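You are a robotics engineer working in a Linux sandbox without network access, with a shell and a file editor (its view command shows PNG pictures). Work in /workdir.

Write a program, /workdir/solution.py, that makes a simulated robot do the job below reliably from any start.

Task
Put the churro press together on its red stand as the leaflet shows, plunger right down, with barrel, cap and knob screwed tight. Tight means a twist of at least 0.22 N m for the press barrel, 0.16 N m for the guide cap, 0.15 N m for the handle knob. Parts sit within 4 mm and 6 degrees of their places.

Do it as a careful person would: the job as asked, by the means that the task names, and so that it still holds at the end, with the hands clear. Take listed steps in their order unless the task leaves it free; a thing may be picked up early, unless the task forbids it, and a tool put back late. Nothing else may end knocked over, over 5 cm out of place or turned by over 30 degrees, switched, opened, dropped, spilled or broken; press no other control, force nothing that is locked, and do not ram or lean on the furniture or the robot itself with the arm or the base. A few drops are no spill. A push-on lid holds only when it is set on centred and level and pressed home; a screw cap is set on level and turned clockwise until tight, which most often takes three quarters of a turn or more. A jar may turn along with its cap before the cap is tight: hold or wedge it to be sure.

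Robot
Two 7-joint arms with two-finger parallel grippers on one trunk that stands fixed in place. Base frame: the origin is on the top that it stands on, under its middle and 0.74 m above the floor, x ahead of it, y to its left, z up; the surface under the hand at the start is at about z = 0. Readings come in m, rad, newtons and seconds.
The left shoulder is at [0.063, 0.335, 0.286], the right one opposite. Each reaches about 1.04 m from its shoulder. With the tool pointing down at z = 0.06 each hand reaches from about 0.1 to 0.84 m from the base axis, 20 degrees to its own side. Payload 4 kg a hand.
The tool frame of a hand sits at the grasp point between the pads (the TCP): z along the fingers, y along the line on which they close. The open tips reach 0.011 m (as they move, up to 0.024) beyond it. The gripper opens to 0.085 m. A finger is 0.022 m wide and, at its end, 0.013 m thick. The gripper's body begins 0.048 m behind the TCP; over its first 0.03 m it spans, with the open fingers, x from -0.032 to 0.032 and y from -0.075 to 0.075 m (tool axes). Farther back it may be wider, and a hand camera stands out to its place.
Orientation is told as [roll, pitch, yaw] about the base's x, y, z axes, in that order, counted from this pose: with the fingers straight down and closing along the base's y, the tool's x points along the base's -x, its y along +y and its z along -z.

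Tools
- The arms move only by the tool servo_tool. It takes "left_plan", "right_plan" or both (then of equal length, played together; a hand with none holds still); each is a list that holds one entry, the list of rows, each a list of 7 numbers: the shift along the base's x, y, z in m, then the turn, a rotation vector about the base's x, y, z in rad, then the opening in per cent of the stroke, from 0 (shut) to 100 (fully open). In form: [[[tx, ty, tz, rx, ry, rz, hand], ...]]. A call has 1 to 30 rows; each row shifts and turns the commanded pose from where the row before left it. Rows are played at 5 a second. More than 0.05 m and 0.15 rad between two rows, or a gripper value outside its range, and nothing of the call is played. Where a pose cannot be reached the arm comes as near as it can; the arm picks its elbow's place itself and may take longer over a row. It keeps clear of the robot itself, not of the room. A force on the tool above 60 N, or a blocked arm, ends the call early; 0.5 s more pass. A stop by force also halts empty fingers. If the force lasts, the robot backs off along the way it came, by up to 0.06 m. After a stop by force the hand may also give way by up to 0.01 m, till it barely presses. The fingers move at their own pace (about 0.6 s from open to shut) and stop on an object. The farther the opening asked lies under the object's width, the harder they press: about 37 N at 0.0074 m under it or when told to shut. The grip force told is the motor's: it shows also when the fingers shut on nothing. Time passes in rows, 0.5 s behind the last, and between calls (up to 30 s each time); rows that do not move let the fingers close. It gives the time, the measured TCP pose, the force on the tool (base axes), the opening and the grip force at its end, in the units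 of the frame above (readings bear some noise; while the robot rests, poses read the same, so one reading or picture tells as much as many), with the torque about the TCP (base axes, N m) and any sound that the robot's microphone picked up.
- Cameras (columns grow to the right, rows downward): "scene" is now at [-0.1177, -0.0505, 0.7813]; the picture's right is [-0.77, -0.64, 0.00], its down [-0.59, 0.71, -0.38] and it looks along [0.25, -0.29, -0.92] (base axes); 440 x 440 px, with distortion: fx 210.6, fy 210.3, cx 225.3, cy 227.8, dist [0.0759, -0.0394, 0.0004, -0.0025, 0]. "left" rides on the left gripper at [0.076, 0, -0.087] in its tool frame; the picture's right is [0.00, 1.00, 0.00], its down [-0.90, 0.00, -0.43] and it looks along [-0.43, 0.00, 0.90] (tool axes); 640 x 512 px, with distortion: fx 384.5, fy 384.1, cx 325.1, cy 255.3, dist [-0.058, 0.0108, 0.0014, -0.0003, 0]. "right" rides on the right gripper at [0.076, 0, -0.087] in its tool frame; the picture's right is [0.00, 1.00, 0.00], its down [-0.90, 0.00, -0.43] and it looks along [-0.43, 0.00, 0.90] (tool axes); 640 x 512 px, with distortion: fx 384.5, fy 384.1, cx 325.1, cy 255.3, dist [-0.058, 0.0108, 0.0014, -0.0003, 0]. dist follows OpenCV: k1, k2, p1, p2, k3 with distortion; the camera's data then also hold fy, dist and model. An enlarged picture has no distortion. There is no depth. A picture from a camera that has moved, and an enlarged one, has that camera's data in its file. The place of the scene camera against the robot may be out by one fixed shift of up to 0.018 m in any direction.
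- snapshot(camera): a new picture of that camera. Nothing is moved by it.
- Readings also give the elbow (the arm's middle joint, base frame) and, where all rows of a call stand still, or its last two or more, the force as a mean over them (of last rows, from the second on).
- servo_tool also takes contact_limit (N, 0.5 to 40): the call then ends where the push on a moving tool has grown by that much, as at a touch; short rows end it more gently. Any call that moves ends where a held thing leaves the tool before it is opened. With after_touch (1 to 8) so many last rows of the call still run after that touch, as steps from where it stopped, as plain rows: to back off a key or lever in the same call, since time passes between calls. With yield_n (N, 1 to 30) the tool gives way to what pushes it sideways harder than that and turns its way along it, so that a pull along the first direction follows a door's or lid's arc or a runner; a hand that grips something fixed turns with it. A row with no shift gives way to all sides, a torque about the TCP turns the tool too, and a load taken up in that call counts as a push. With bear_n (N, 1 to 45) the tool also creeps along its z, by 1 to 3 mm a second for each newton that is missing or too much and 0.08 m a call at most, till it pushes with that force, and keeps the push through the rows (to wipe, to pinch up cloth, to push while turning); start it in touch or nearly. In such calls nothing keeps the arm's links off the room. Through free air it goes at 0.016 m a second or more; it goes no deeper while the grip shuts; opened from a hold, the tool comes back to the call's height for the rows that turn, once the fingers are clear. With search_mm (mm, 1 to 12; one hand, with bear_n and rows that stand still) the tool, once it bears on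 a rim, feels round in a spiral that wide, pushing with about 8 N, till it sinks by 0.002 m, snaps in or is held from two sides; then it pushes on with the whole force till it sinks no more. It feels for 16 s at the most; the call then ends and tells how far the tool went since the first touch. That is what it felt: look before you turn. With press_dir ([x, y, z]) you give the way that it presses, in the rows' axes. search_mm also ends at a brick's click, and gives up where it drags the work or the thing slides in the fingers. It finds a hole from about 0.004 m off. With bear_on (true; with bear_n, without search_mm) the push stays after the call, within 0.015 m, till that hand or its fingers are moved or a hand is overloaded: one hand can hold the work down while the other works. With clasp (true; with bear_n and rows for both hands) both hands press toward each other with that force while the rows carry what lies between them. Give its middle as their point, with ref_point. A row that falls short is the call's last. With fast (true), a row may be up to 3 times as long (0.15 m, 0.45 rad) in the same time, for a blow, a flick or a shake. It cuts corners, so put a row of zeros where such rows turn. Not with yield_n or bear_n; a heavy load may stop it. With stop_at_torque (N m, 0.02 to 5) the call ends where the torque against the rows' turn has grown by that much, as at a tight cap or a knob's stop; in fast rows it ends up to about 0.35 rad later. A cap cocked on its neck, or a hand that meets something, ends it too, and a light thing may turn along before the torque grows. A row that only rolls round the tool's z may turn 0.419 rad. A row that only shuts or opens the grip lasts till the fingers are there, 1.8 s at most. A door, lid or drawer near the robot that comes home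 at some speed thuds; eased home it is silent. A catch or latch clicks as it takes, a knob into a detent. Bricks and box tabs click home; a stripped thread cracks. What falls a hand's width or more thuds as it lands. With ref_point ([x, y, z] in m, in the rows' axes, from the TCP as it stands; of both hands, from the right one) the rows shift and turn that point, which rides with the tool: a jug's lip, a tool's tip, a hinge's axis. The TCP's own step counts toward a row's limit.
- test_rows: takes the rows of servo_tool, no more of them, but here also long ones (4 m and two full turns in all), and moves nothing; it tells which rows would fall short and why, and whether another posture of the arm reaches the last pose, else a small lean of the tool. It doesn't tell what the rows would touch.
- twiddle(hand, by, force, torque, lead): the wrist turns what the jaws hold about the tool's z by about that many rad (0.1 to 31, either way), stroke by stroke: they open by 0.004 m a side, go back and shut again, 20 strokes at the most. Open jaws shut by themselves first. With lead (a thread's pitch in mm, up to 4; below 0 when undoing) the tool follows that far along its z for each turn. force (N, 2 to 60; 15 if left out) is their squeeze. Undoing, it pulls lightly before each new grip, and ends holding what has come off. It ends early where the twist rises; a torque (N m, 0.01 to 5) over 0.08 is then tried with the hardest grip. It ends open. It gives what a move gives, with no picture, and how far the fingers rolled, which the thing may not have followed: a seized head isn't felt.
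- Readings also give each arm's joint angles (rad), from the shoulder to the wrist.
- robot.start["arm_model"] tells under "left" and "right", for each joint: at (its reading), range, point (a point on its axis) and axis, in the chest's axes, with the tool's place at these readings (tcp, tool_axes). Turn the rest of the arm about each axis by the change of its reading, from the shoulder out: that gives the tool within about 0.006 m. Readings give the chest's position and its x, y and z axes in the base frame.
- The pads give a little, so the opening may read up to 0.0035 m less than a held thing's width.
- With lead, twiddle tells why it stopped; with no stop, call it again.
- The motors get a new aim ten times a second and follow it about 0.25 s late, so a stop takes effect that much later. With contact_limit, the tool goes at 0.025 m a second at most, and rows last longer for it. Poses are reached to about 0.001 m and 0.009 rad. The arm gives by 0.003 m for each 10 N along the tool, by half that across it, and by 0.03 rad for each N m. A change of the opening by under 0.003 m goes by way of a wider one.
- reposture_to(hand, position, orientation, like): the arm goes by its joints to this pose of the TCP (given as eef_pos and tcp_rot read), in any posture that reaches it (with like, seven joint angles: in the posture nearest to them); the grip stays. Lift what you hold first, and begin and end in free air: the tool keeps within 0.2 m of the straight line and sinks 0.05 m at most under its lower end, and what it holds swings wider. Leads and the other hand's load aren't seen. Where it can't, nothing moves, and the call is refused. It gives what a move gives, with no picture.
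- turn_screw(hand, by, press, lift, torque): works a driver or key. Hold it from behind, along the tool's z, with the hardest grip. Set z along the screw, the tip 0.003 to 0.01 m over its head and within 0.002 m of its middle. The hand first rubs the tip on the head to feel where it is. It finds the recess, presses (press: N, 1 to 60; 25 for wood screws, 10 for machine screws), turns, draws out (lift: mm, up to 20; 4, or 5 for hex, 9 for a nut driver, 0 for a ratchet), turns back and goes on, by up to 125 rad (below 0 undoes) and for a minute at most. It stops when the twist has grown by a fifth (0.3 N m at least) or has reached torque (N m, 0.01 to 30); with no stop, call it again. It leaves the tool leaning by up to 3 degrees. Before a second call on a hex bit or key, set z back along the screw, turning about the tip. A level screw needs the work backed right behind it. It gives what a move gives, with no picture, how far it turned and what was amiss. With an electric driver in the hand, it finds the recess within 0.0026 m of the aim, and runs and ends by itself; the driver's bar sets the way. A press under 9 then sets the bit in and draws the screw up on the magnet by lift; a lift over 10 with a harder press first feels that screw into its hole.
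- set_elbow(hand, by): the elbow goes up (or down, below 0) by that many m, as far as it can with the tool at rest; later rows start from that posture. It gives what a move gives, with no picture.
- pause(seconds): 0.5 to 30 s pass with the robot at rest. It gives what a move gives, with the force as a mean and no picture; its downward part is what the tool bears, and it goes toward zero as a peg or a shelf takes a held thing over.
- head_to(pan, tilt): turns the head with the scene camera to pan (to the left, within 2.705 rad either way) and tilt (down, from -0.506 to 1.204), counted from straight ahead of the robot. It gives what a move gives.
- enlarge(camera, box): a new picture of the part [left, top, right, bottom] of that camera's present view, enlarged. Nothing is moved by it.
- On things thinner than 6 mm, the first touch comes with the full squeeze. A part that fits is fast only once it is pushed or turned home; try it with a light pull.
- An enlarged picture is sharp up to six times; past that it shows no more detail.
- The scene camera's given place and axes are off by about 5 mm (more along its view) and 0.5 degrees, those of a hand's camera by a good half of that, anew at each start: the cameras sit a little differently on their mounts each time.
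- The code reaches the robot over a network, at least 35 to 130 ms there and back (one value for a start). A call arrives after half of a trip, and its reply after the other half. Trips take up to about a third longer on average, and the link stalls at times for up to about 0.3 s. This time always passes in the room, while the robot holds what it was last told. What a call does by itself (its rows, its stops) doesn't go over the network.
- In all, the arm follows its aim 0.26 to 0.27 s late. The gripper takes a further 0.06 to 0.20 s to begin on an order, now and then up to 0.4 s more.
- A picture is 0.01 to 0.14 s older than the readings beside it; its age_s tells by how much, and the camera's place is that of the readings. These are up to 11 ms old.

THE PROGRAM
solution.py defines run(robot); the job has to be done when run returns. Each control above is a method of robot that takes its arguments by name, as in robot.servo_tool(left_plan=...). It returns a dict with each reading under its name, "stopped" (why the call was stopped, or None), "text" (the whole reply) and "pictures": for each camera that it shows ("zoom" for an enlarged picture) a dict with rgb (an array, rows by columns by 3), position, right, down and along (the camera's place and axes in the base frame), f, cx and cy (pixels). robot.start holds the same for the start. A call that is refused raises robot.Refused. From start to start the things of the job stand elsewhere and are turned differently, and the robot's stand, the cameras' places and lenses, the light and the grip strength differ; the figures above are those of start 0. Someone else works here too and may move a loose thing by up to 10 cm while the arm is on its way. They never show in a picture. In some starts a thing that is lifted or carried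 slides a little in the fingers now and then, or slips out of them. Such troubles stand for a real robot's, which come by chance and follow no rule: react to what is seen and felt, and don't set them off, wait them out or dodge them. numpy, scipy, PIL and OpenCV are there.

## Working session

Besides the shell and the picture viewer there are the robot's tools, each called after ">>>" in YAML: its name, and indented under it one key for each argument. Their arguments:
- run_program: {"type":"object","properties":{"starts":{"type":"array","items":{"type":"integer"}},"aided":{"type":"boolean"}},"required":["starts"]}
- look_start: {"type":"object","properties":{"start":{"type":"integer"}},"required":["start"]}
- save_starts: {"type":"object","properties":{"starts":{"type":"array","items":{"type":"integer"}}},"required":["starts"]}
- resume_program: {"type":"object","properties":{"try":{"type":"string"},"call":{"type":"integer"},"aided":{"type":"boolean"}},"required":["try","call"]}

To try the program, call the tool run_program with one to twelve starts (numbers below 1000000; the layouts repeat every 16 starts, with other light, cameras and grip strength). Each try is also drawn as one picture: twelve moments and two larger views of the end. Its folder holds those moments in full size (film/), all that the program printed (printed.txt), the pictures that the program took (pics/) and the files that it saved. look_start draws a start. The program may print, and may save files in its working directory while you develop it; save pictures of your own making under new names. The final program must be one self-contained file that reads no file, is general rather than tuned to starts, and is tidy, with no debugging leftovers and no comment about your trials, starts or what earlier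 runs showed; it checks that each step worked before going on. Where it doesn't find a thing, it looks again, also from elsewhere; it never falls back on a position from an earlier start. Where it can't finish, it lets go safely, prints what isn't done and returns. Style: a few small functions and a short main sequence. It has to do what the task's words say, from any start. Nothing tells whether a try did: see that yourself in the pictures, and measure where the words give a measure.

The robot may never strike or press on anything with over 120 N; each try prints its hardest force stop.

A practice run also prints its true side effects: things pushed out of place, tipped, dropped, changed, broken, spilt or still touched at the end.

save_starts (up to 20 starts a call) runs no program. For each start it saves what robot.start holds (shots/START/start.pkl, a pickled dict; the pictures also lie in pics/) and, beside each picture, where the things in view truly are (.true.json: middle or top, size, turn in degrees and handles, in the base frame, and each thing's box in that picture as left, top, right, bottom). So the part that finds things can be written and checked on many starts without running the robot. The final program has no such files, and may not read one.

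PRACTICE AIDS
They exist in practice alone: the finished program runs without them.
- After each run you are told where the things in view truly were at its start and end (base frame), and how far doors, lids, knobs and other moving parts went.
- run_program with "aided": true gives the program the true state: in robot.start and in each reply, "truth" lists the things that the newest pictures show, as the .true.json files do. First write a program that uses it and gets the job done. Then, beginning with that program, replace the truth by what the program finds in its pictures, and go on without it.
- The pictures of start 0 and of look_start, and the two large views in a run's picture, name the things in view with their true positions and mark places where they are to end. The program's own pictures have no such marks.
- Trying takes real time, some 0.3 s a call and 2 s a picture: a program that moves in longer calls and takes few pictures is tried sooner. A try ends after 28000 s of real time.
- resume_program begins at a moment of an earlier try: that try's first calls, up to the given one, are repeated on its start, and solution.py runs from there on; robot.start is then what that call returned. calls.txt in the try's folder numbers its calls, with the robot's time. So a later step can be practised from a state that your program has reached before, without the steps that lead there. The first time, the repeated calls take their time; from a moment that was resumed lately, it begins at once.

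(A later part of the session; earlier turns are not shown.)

>>> run_program:
  starts: [100,101,102,103,104,105,106,107,108,109,110,111]
  aided: true

```text
start 100: the program ran to its end; ended at 1154 s after 486 calls; force stops 0; side effects: none; picture: runs/024_start100/film.png
truly, at the start (base frame, m): star nozzle middle [0.139, -0.703, 0.025], turned -50.0 degrees; plunger middle [0.024, -0.439, 0.083], turned -18.0 degrees; cross handle middle [0.284, -0.548, 0.01], turned -91.0 degrees; press barrel middle [0.036, -0.735, 0.058], turned 175.0 degrees; guide cap middle [0.234, -0.376, 0.015], turned 93.0 degrees; handle knob middle [0.108, -0.408, 0.015], turned 144.0 degrees; hibiscus mould middle [0.238, -0.027, 0.053], turned 90.0 degrees; pineapple mould middle [0.238, -0.079, 0.053], turned 90.0 degrees; mamey mould middle [0.238, -0.131, 0.053], turned 90.0 degrees; lime mould middle [0.238, -0.183, 0.053], turned 90.0 degrees; nozzle rest middle [0.248, -0.69, 0.017], turned 90.0 degrees; leaflet middle [-0.182, -0.487, 0.133], turned 100.0 degrees; mould holder middle [0.198, -0.105, 0.016], turned 90.0 degrees; lime mould middle [0.158, -0.027, 0.053], turned 90.0 degrees; mamey mould middle [0.158, -0.079, 0.053], turned 90.0 degrees
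truly, at the end (base frame, m): plunger middle [-0.081, -0.34, 0.014], turned -166.0 degrees; cross handle middle [0.284, -0.548, 0.01], turned -91.0 degrees; press barrel middle [0.158, -0.55, 0.148], turned 12.0 degrees; guide cap middle [0.234, -0.376, 0.015], turned 93.0 degrees; handle knob middle [0.108, -0.408, 0.015], turned 144.0 degrees; lime mould middle [0.158, -0.027, 0.053], turned 90.0 degrees; hibiscus mould middle [0.238, -0.027, 0.053], turned 90.0 degrees; mamey mould middle [0.158, -0.079, 0.053], turned 90.0 degrees; pineapple mould middle [0.238, -0.079, 0.053], turned 90.0 degrees; hibiscus mould middle [0.158, -0.131, 0.053], turned 90.0 degrees; mamey mould middle [0.238, -0.131, 0.053], turned 90.0 degrees; pineapple mould middle [0.158, -0.183, 0.053], turned 90.0 degrees; lime mould middle [0.238, -0.183, 0.053], turned 90.0 degrees; mould holder middle [0.198, -0.105, 0.016], turned 90.0 degrees
plunger: there is no room to grip the plunger
plunger: there is no room to grip the plunger
plunger: there is no room to grip the plunger
plunger: there is no room to grip the plunger
plunger: there is no room to grip the plunger
plunger: there is no room to grip the plunger
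plunger: there is no room to grip the plunger
not done: plunger, cap, handle, knob (the plunger could not be put in)

start 101: the program ran to its end; ended at 1589 s after 653 calls; force stops 0; side effects: churro barrel on the floor; picture: runs/024_start101/film.png
truly, at the start (base frame, m): star nozzle middle [0.223, -0.779, 0.025], turned 51.0 degrees; plunger middle [-0.015, -0.563, 0.083], turned -66.0 degrees; cross handle middle [0.266, -0.446, 0.01], turned -108.0 degrees; press barrel middle [-0.001, -0.719, 0.058], turned -93.0 degrees; guide cap middle [0.274, -0.298, 0.015], turned -58.0 degrees; handle knob middle [0.137, -0.434, 0.015], turned 54.0 degrees; nozzle rest middle [0.248, -0.69, 0.017], turned 90.0 degrees; hopper middle [0.243, -0.99, 0.048], turned 90.0 degrees; pineapple mould middle [0.238, -0.079, 0.053], turned 90.0 degrees; hibiscus mould middle [0.238, -0.027, 0.053], turned 90.0 degrees; mamey mould middle [0.238, -0.131, 0.053], turned 90.0 degrees; leaflet middle [-0.206, -0.601, 0.133], turned 93.0 degrees; lime mould middle [0.238, -0.183, 0.053], turned 90.0 degrees; mamey mould middle [0.158, -0.079, 0.053], turned 90.0 degrees; lime mould middle [0.158, -0.027, 0.053], turned 90.0 degrees; hibiscus mould middle [0.158, -0.131, 0.053], turned 90.0 degrees
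truly, at the end (base frame, m): star nozzle middle [0.157, -0.551, 0.082], turned 68.0 degrees; plunger middle [-0.015, -0.563, 0.083], turned -66.0 degrees; cross handle middle [0.266, -0.446, 0.01], turned -108.0 degrees; guide cap middle [0.274, -0.298, 0.015], turned -58.0 degrees; handle knob middle [0.137, -0.434, 0.015], turned 54.0 degrees; nozzle rest middle [0.248, -0.69, 0.017], turned 90.0 degrees; leaflet middle [-0.21, -0.6, 0.133], turned 92.0 degrees
barrel: a move was stopped: stopped in row 10 (right hand): the held t
barrel: a move was stopped: stopped in row 9 (right hand): the held th
barrel: a move was stopped: stopped in row 23 (right hand): the held t
barrel: the barrel is nowhere to be seen
barrel: the barrel is nowhere to be seen
barrel: the barrel is nowhere to be seen
not done: barrel, plunger, cap, handle, knob (the barrel could not be

start 102: the program ran to its end; ended at 1018 s after 427 calls; force stops 0; side effects: none; picture: runs/024_start102/film.png
truly, at the start (base frame, m): star nozzle middle [0.281, -0.48, 0.026], turned -32.0 degrees; plunger middle [0.078, -0.151, 0.083], turned 73.0 degrees; cross handle middle [0.354, -0.405, 0.01], turned -85.0 degrees; press barrel middle [0.176, -0.425, 0.058], turned -162.0 degrees; guide cap middle [0.321, -0.199, 0.015], turned 157.0 degrees; handle knob middle [0.223, -0.16, 0.015], turned 178.0 degrees; lime mould middle [0.288, 0.067, 0.053], turned 90.0 degrees; nozzle rest middle [0.279, -0.427, 0.017], turned 107.0 degrees; mamey mould middle [0.288, 0.119, 0.053], turned 90.0 degrees; pineapple mould middle [0.208, 0.067, 0.053], turned 90.0 degrees; pineapple mould middle [0.288, 0.171, 0.053], turned 90.0 degrees; hopper middle [0.293, -0.74, 0.048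], turned 90.0 degrees; hibiscus mould middle [0.208, 0.119, 0.053], turned 90.0 degrees
truly, at the end (base frame, m): star nozzle middle [0.208, -0.299, 0.082], turned 35.0 degrees; plunger middle [0.078, -0.151, 0.083], turned 73.0 degrees; cross handle middle [0.354, -0.405, 0.01], turned -85.0 degrees; press barrel middle [0.293, -0.058, 0.027], turned -100.0 degrees; guide cap middle [0.321, -0.199, 0.015], turned 157.0 degrees; lime mould middle [0.288, 0.067, 0.053], turned 90.0 degrees; mamey mould middle [0.288, 0.119, 0.053], turned 90.0 degrees; hibiscus mould middle [0.208, 0.119, 0.053], turned 90.0 degrees; pineapple mould middle [0.288, 0.171, 0.053], turned 90.0 degrees; mamey mould middle [0.208, 0.171, 0.053], turned 90.0 degrees; mould holder middle [0.248, 0.145, 0.016], turned 90.0 degrees; hibiscus mould middle [0.288, 0.223, 0.053], turned 90.0 degrees; lime mould middle [0.208, 0.223, 0.053], turned 90.0 degrees; nozzle rest middle [0.279, -0.425, 0.017], turned 105.0 degrees
nozzle: the nozzle sits too crooked in the fingers
barrel: the barrel is no longer where it was seen
barrel: the barrel is no longer where it was seen
barrel: the barrel is no longer where it was seen
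barrel: the barrel is no longer where it was seen
barrel: the barrel is no longer where it was seen
barrel: the barrel is no longer where it was seen
not done: barrel, plunger, cap, handle, knob (the barrel could not be

start 103: the program ran to its end; ended at 1046 s after 457 calls; force stops 0; side effects: none; picture: runs/024_start103/film.png
truly, at the start (base frame, m): star nozzle middle [0.179, -0.159, 0.025], turned 98.0 degrees; plunger middle [0.064, -0.225, 0.083], turned -61.0 degrees; cross handle middle [0.313, -0.236, 0.01], turned 79.0 degrees; press barrel middle [0.181, -0.391, 0.058], turned 90.0 degrees; guide cap middle [0.3, -0.107, 0.015], turned 140.0 degrees; handle knob middle [0.091, -0.149, 0.015], turned -157.0 degrees; hopper middle [0.293, -0.69, 0.048], turned 90.0 degrees; nozzle rest middle [0.298, -0.39, 0.017], turned 90.0 degrees; lime mould middle [0.288, 0.117, 0.053], turned 90.0 degrees; mamey mould middle [0.288, 0.169, 0.053], turned 90.0 degrees; pineapple mould middle [0.208, 0.117, 0.053], turned 90.0 degrees
truly, at the end (base frame, m): star nozzle middle [0.173, -0.014, 0.021], turned 88.0 degrees; plunger middle [0.064, -0.225, 0.083], turned -61.0 degrees; cross handle middle [0.313, -0.236, 0.01], turned 79.0 degrees; press barrel middle [0.181, -0.391, 0.058], turned 90.0 degrees; guide cap middle [0.3, -0.107, 0.015], turned 140.0 degrees; handle knob middle [0.091, -0.149, 0.015], turned -157.0 degrees; nozzle rest middle [0.298, -0.39, 0.017], turned 90.0 degrees; hibiscus mould middle [0.288, 0.273, 0.053], turned 90.0 degrees; leaflet middle [-0.131, -0.322, 0.133], turned 94.0 degrees; pineapple mould middle [0.288, 0.221, 0.053], turned 90.0 degrees; mamey mould middle [0.288, 0.169,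 0.053], turned 90.0 degrees; lime mould middle [0.208, 0.273, 0.053], turned 90.0 degrees; mamey mould middle [0.208, 0.221, 0.053], turned 90.0 degrees; pineapple mould middle [0.208, 0.117, 0.053], turned 90.0 degrees; lime mould middle [0.288, 0.117, 0.053], turned 90.0 degrees; hibiscus mould middle [0.208, 0.169, 0.053], turned 90.0 degrees
nozzle: the fingers are 0 mm apart, so the nozzle is not held properly
nozzle: the nozzle is nowhere to be seen
nozzle: the nozzle is nowhere to be seen
nozzle: the nozzle is nowhere to be seen
nozzle: the nozzle is nowhere to be seen
nozzle: the nozzle is nowhere to be seen
nozzle: a move was stopped: stopped in row 10 (right hand): the held t
not done: nozzle, barrel, plunger, cap, handle, knob (the nozzle could

start 104: the program ran to its end; ended at 1694 s after 682 calls; force stops 0; side effects: none; picture: runs/024_start104/film.png
truly, at the start (base frame, m): star nozzle middle [0.051, -0.233, 0.025], turned 135.0 degrees; plunger middle [0.116, -0.112, 0.083], turned -20.0 degrees; cross handle middle [0.344, -0.31, 0.01], turned 65.0 degrees; press barrel middle [0.188, -0.481, 0.058], turned 155.0 degrees; guide cap middle [0.298, -0.1, 0.015], turned -178.0 degrees; handle knob middle [0.217, -0.13, 0.015], turned -138.0 degrees; hopper middle [0.293, -0.74, 0.048], turned 90.0 degrees; nozzle rest middle [0.298, -0.44, 0.017], turned 90.0 degrees; lime mould middle [0.288, 0.067, 0.053], turned 90.0 degrees; mamey mould middle [0.288, 0.119, 0.053], turned 90.0 degrees; pineapple mould middle [0.288, 0.171, 0.053], turned 90.0 degrees; pineapple mould middle [0.208, 0.067, 0.053], turned 90.0 degrees; hibiscus mould middle [0.288, 0.223, 0.053], turned 90.0 degrees; hibiscus mould middle [0.208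, 0.119, 0.053], turned 90.0 degrees
truly, at the end (base frame, m): star nozzle middle [0.208, -0.3, 0.082], turned 114.0 degrees; plunger middle [0.116, -0.111, 0.083], turned -20.0 degrees; cross handle middle [0.344, -0.31, 0.01], turned 65.0 degrees; press barrel middle [0.295, -0.54, 0.027], turned -71.0 degrees; guide cap middle [0.298, -0.1, 0.015], turned -178.0 degrees; handle knob middle [0.217, -0.13, 0.015], turned -138.0 degrees; nozzle rest middle [0.298, -0.44, 0.017], turned 90.0 degrees; hopper middle [0.293, -0.74, 0.048], turned 90.0 degrees; hibiscus mould middle [0.288, 0.223, 0.053], turned 90.0 degrees; pineapple mould middle [0.288, 0.171, 0.053], turned 90.0 degrees; lime mould middle [0.208, 0.223, 0.053], turned 90.0 degrees; mamey mould middle [0.288, 0.119, 0.053], turned 90.0 degrees; mamey mould middle [0.208, 0.171, 0.053], turned 90.0 degrees
barrel: the barrel is no longer where it was seen
barrel: the barrel is no longer where it was seen
barrel: the barrel is no longer where it was seen
barrel: the barrel is no longer where it was seen
barrel: the barrel is no longer where it was seen
barrel: the barrel is no longer where it was seen
barrel: the barrel is no longer where it was seen
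barrel: the barrel is no longer where it was seen
not done: barrel, plunger, cap, handle, knob (the barrel could not be

start 105: the program ran to its end; ended at 1750 s after 815 calls; force stops 0; side effects: none; picture: runs/024_start105/film.png
truly, at the start (base frame, m): star nozzle middle [0.098, -0.636, 0.025], turned 85.0 degrees; plunger middle [0.167, -0.326, 0.083], turned -69.0 degrees; cross handle middle [0.288, -0.61, 0.01], turned 13.0 degrees; press barrel middle [0.12, -0.734, 0.058], turned 157.0 degrees; guide cap middle [0.283, -0.448, 0.015], turned -38.0 degrees; handle knob middle [0.124, -0.396, 0.015], turned -101.0 degrees; hibiscus mould middle [0.238, -0.027, 0.053], turned 90.0 degrees; pineapple mould middle [0.238, -0.079, 0.053], turned 90.0 degrees; mamey mould middle [0.238, -0.131, 0.053], turned 90.0 degrees; nozzle rest middle [0.248, -0.69, 0.017], turned 90.0 degrees; leaflet middle [-0.143, -0.468, 0.133], turned 102.0 degrees; lime mould middle [0.238, -0.183, 0.053], turned 90.0 degrees
truly, at the end (base frame, m): cross handle middle [0.158, -0.55, 0.254], turned -20.0 degrees; press barrel middle [0.158, -0.55, 0.147], turned -26.0 degrees; guide cap middle [0.158, -0.55, 0.212], turned 96.0 degrees; handle knob middle [0.158, -0.55, 0.283], turned -147.0 degrees; nozzle rest middle [0.248, -0.69, 0.017], turned 90.0 degrees; leaflet middle [-0.143, -0.468, 0.133], turned 102.0 degrees
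nozzle: the fingers are 0 mm apart, so the nozzle is not held properly
handle: a move was stopped: stopped in row 6 (right hand): the held th
not done: the handle is not seen right down and across the stand

start 106: the program ran to its end; ended at 1191 s after 490 calls; force stops 0; side effects: none; picture: runs/024_start106/film.png
truly, at the start (base frame, m): star nozzle middle [0.338, -0.323, 0.025], turned -159.0 degrees; plunger middle [0.052, -0.217, 0.083], turned -37.0 degrees; cross handle middle [0.277, -0.035, 0.01], turned 9.0 degrees; guide cap middle [0.338, -0.18, 0.015], turned 46.0 degrees; handle knob middle [0.236, -0.103, 0.015], turned 86.0 degrees; hopper middle [0.293, -0.74, 0.048], turned 90.0 degrees; nozzle rest middle [0.298, -0.44, 0.017], turned 90.0 degrees; lime mould middle [0.288, 0.067, 0.053], turned 90.0 degrees; mamey mould middle [0.288, 0.119, 0.053], turned 90.0 degrees; pineapple mould middle [0.288, 0.171, 0.053], turned 90.0 degrees; pineapple mould middle [0.208, 0.067, 0.053], turned 90.0 degrees
truly, at the end (base frame, m): star nozzle middle [0.208, -0.301, 0.082], turned -139.0 degrees; plunger middle [0.052, -0.217, 0.083], turned -37.0 degrees; cross handle middle [0.277, -0.035, 0.01], turned 9.0 degrees; press barrel middle [0.063, -0.439, 0.027], turned 110.0 degrees; guide cap middle [0.337, -0.173, 0.015], turned 42.0 degrees; handle knob middle [0.236, -0.103, 0.015], turned 86.0 degrees; leaflet middle [-0.132, -0.357, 0.133], turned 85.0 degrees; hibiscus mould middle [0.288, 0.223, 0.053], turned 90.0 degrees; pineapple mould middle [0.288, 0.171, 0.053], turned 90.0 degrees; nozzle rest middle [0.298, -0.44, 0.017], turned 90.0 degrees; lime mould middle [0.208, 0.223, 0.053], turned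 90.0 degrees; mamey mould middle [0.288, 0.119, 0.053], turned 90.0 degrees; mamey mould middle [0.208, 0.171, 0.053], turned 90.0 degrees
nozzle: the fingers are 0 mm apart, so the nozzle is not held properly
barrel: there is no room to grip the barrel
barrel: there is no room to grip the barrel
barrel: there is no room to grip the barrel
barrel: there is no room to grip the barrel
barrel: there is no room to grip the barrel
barrel: there is no room to grip the barrel
barrel: there is no room to grip the barrel
not done: barrel, plunger, cap, handle, knob (the barrel could not be

start 107: the program ran to its end; ended at 1362 s after 566 calls; force stops 0; side effects: none; picture: runs/024_start107/film.png
truly, at the start (base frame, m): star nozzle middle [0.267, -0.798, 0.025], turned 87.0 degrees; plunger middle [-0.01, -0.41, 0.083], turned 52.0 degrees; cross handle middle [0.313, -0.532, 0.01], turned 85.0 degrees; press barrel middle [0.049, -0.689, 0.058], turned 35.0 degrees; guide cap middle [0.21, -0.289, 0.015], turned -166.0 degrees; handle knob middle [0.257, -0.479, 0.015], turned 27.0 degrees; pineapple mould middle [0.238, -0.079, 0.053], turned 90.0 degrees; mamey mould middle [0.238, -0.131, 0.053], turned 90.0 degrees; hibiscus mould middle [0.238, -0.027, 0.053], turned 90.0 degrees; lime mould middle [0.238, -0.183, 0.053], turned 90.0 degrees; mould holder middle [0.198, -0.105, 0.016], turned 90.0 degrees; nozzle rest middle [0.248, -0.69, 0.017], turned 90.0 degrees; mamey mould middle [0.158, -0.079, 0.053], turned 90.0 degrees; hibiscus mould middle [0.158, -0.131, 0.053], turned 90.0 degrees; lime mould middle [0.158, -0.027, 0.053], turned 90.0 degrees
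truly, at the end (base frame, m): star nozzle middle [0.226, -0.709, 0.059], turned 90.0 degrees; plunger middle [-0.01, -0.41, 0.083], turned 52.0 degrees; cross handle middle [0.313, -0.532, 0.01], turned 85.0 degrees; press barrel middle [0.049, -0.689, 0.058], turned 35.0 degrees; guide cap middle [0.21, -0.289, 0.015], turned -166.0 degrees; handle knob middle [0.257, -0.479, 0.015], turned 27.0 degrees; nozzle rest middle [0.248, -0.69, 0.017], turned 90.0 degrees; leaflet middle [-0.2, -0.448, 0.133], turned 90.0 degrees; pineapple mould middle [0.158, -0.183, 0.053], turned 90.0 degrees; lime mould middle [0.238, -0.183, 0.053], turned 90.0 degrees
nozzle: the nozzle is nowhere to be seen
nozzle: the nozzle is nowhere to be seen
nozzle: the nozzle is nowhere to be seen
nozzle: the nozzle is nowhere to be seen
nozzle: the nozzle is nowhere to be seen
nozzle: the nozzle is nowhere to be seen
nozzle: the nozzle is nowhere to be seen
not done: nozzle, barrel, plunger, cap, handle, knob (the nozzle could

start 108: the program ran to its end; ended at 1727 s after 688 calls; force stops 0; side effects: none; picture: runs/024_start108/film.png
truly, at the start (base frame, m): star nozzle middle [0.149, -0.723, 0.025], turned 166.0 degrees; plunger middle [0.008, -0.508, 0.083], turned 168.0 degrees; cross handle middle [0.331, -0.574, 0.01], turned -103.0 degrees; press barrel middle [0.026, -0.653, 0.058], turned -148.0 degrees; guide cap middle [0.266, -0.357, 0.015], turned 43.0 degrees; hibiscus mould middle [0.238, -0.027, 0.053], turned 90.0 degrees; pineapple mould middle [0.238, -0.079, 0.053], turned 90.0 degrees; nozzle rest middle [0.248, -0.69, 0.017], turned 90.0 degrees; mamey mould middle [0.238, -0.131, 0.053], turned 90.0 degrees; lime mould middle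 [0.238, -0.183, 0.053], turned 90.0 degrees; lime mould middle [0.158, -0.027, 0.053], turned 90.0 degrees
truly, at the end (base frame, m): star nozzle middle [0.159, -0.55, 0.082], turned 151.0 degrees; plunger middle [0.008, -0.508, 0.083], turned 168.0 degrees; cross handle middle [0.331, -0.574, 0.01], turned -103.0 degrees; press barrel middle [0.289, -0.898, 0.027], turned -47.0 degrees; guide cap middle [0.266, -0.357, 0.015], turned 43.0 degrees; handle knob middle [0.185, -0.414, 0.015], turned 152.0 degrees; nozzle rest middle [0.248, -0.69, 0.017], turned 90.0 degrees; leaflet middle [-0.2, -0.527, 0.133], turned 98.0 degrees
nozzle: the fingers are 0 mm apart, so the nozzle is not held properly
barrel: the barrel is nowhere to be seen
barrel: the barrel is nowhere to be seen
barrel: the barrel is nowhere to be seen
barrel: the barrel is nowhere to be seen
barrel: the barrel is nowhere to be seen
barrel: the barrel is nowhere to be seen
barrel: the barrel is nowhere to be seen
not done: barrel, plunger, cap, handle, knob (the barrel could not be

start 109: the program ran to its end; ended at 1332 s after 566 calls; force stops 0; side effects: churro nozzle on the floor; picture: runs/024_start109/film.png
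truly, at the start (base frame, m): star nozzle middle [0.247, -0.804, 0.025], turned -58.0 degrees; plunger middle [0.046, -0.426, 0.083], turned -45.0 degrees; cross handle middle [0.262, -0.301, 0.01], turned 56.0 degrees; press barrel middle [0.045, -0.668, 0.058], turned 68.0 degrees; guide cap middle [0.284, -0.578, 0.015], turned 99.0 degrees; handle knob middle [0.229, -0.412, 0.015], turned 58.0 degrees; nozzle rest middle [0.248, -0.69, 0.017], turned 90.0 degrees; hopper middle [0.243, -0.99, 0.048], turned 90.0 degrees; pineapple mould middle [0.238, -0.079, 0.053], turned 90.0 degrees; leaflet middle [-0.139, -0.531, 0.133], turned 100.0 degrees; hibiscus mould middle [0.238, -0.027, 0.053], turned 90.0 degrees; mamey mould middle [0.238, -0.131, 0.053], turned 90.0 degrees; lime mould middle [0.238, -0.183, 0.053], turned 90.0 degrees; mamey mould middle [0.158, -0.079, 0.053], turned 90.0 degrees; lime mould middle [0.158, -0.027, 0.053], turned 90.0 degrees; hibiscus mould middle [0.158, -0.131, 0.053], turned 90.0 degrees
truly, at the end (base frame, m): plunger middle [0.046, -0.426, 0.083], turned -45.0 degrees; cross handle middle [0.262, -0.301, 0.01], turned 56.0 degrees; press barrel middle [0.045, -0.668, 0.058], turned 68.0 degrees; guide cap middle [0.284, -0.578, 0.015], turned 99.0 degrees; handle knob middle [0.229, -0.412, 0.015], turned 58.0 degrees; nozzle rest middle [0.248, -0.69, 0.017], turned 90.0 degrees; leaflet middle [-0.139, -0.531, 0.133], turned 100.0 degrees; pineapple mould middle [0.158, -0.183, 0.053], turned 90.0 degrees; lime mould middle [0.238, -0.183, 0.053], turned 90.0 degrees
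nozzle: a move was stopped: stopped in row 22 (right hand): the held t
nozzle: the nozzle is nowhere to be seen
nozzle: the nozzle is nowhere to be seen
nozzle: the nozzle is nowhere to be seen
nozzle: the nozzle is nowhere to be seen
nozzle: the nozzle is nowhere to be seen
not done: nozzle, barrel, plunger, cap, handle, knob (the nozzle could

start 110: the program ran to its end; ended at 1948 s after 859 calls; force stops 0; side effects: churro piston was dropped, not set down; churro cap was dropped, not set down; picture: runs/024_start110/film.png
truly, at the start (base frame, m): star nozzle middle [0.069, -0.229, 0.025], turned 107.0 degrees; plunger middle [0.083, -0.099, 0.083], turned 18.0 degrees; cross handle middle [0.354, -0.312, 0.01], turned 106.0 degrees; guide cap middle [0.305, -0.178, 0.015], turned -85.0 degrees; handle knob middle [0.218, -0.144, 0.015], turned -166.0 degrees; hopper middle [0.293, -0.74, 0.048], turned 90.0 degrees; nozzle rest middle [0.298, -0.44, 0.017], turned 90.0 degrees; lime mould middle [0.288, 0.067, 0.053], turned 90.0 degrees; mamey mould middle [0.288, 0.119, 0.053], turned 90.0 degrees; pineapple mould middle [0.288, 0.171, 0.053], turned 90.0 degrees; pineapple mould middle [0.208, 0.067, 0.053], turned 90.0 degrees; hibiscus mould middle [0.288, 0.223, 0.053], turned 90.0 degrees; hibiscus mould middle [0.208, 0.119, 0.053], turned 90.0 degrees; mould holder middle [0.248, 0.145, 0.016], turned 90.0 degrees
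truly, at the end (base frame, m): plunger middle [0.208, -0.3, 0.189], turned 14.0 degrees; cross handle middle [0.271, -0.391, 0.01], turned 1.0 degrees; press barrel middle [0.208, -0.3, 0.147], turned 14.0 degrees; guide cap middle [0.208, -0.3, 0.212], turned 155.0 degrees; handle knob middle [0.207, -0.117, 0.014], turned 125.0 degrees; nozzle rest middle [0.298, -0.441, 0.017], turned 90.0 degrees; hibiscus mould middle [0.288, 0.223, 0.053], turned 90.0 degrees; pineapple mould middle [0.288, 0.171, 0.053], turned 90.0 degrees; lime mould middle [0.208, 0.223, 0.053], turned 90.0 degrees; mamey mould middle [0.288, 0.119, 0.053], turned 90.0 degrees; mamey mould middle [0.208, 0.171, 0.053], turned 90.0 degrees
nozzle: a move was stopped: stopped in row 11 (right hand): the held t
handle: there is no room to grip the handle
handle: there is no room to grip the handle
handle: there is no room to grip the handle
handle: there is no room to grip the handle
handle: there is no room to grip the handle
handle: there is no room to grip the handle
handle: there is no room to grip the handle
not done: handle, knob (the handle could not be put in)

start 111: the program ran to its end; ended at 2160 s after 959 calls; force stops 0; side effects: churro knob on the floor; churro cap was dropped, not set down; churro piston was dropped, not set down; picture: runs/024_start111/film.png
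truly, at the start (base frame, m): star nozzle middle [0.316, -0.53, 0.025], turned -118.0 degrees; plunger middle [0.066, -0.13, 0.083], turned -135.0 degrees; cross handle middle [0.296, -0.085, 0.01], turned -7.0 degrees; press barrel middle [0.2, -0.458, 0.058], turned -110.0 degrees; guide cap middle [0.335, -0.16, 0.015], turned -1.0 degrees; handle knob middle [0.259, -0.147, 0.015], turned -38.0 degrees; hopper middle [0.293, -0.74, 0.048], turned 90.0 degrees; nozzle rest middle [0.298, -0.44, 0.017], turned 90.0 degrees; lime mould middle [0.288, 0.067, 0.053], turned 90.0 degrees; mamey mould middle [0.288, 0.119, 0.053], turned 90.0 degrees; pineapple mould middle [0.288, 0.171, 0.053], turned 90.0 degrees; pineapple mould middle [0.208, 0.067, 0.053], turned 90.0 degrees; hibiscus mould middle [0.288, 0.223, 0.053], turned 90.0 degrees; hibiscus mould middle [0.208, 0.119, 0.053], turned 90.0 degrees
truly, at the end (base frame, m): plunger middle [0.207, -0.3, 0.189], turned 59.0 degrees; cross handle middle [0.207, -0.3, 0.254], turned -33.0 degrees; press barrel middle [0.208, -0.3, 0.148], turned 100.0 degrees; guide cap middle [0.208, -0.3, 0.212], turned 147.0 degrees; hibiscus mould middle [0.288, 0.223, 0.053], turned 90.0 degrees; pineapple mould middle [0.288, 0.171, 0.053], turned 90.0 degrees; lime mould middle [0.208, 0.223, 0.053], turned 90.0 degrees; nozzle rest middle [0.294, -0.441, 0.017], turned 90.0 degrees; mamey mould middle [0.288, 0.119, 0.053], turned 90.0 degrees; mamey mould middle [0.208, 0.171, 0.053], turned 90.0 degrees
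knob: the knob is no longer where it was seen
knob: the knob is no longer where it was seen
knob: the knob is nowhere to be seen
knob: the knob is nowhere to be seen
knob: the knob is nowhere to be seen
knob: the knob is nowhere to be seen
not done: knob (the knob could not be put in)
```

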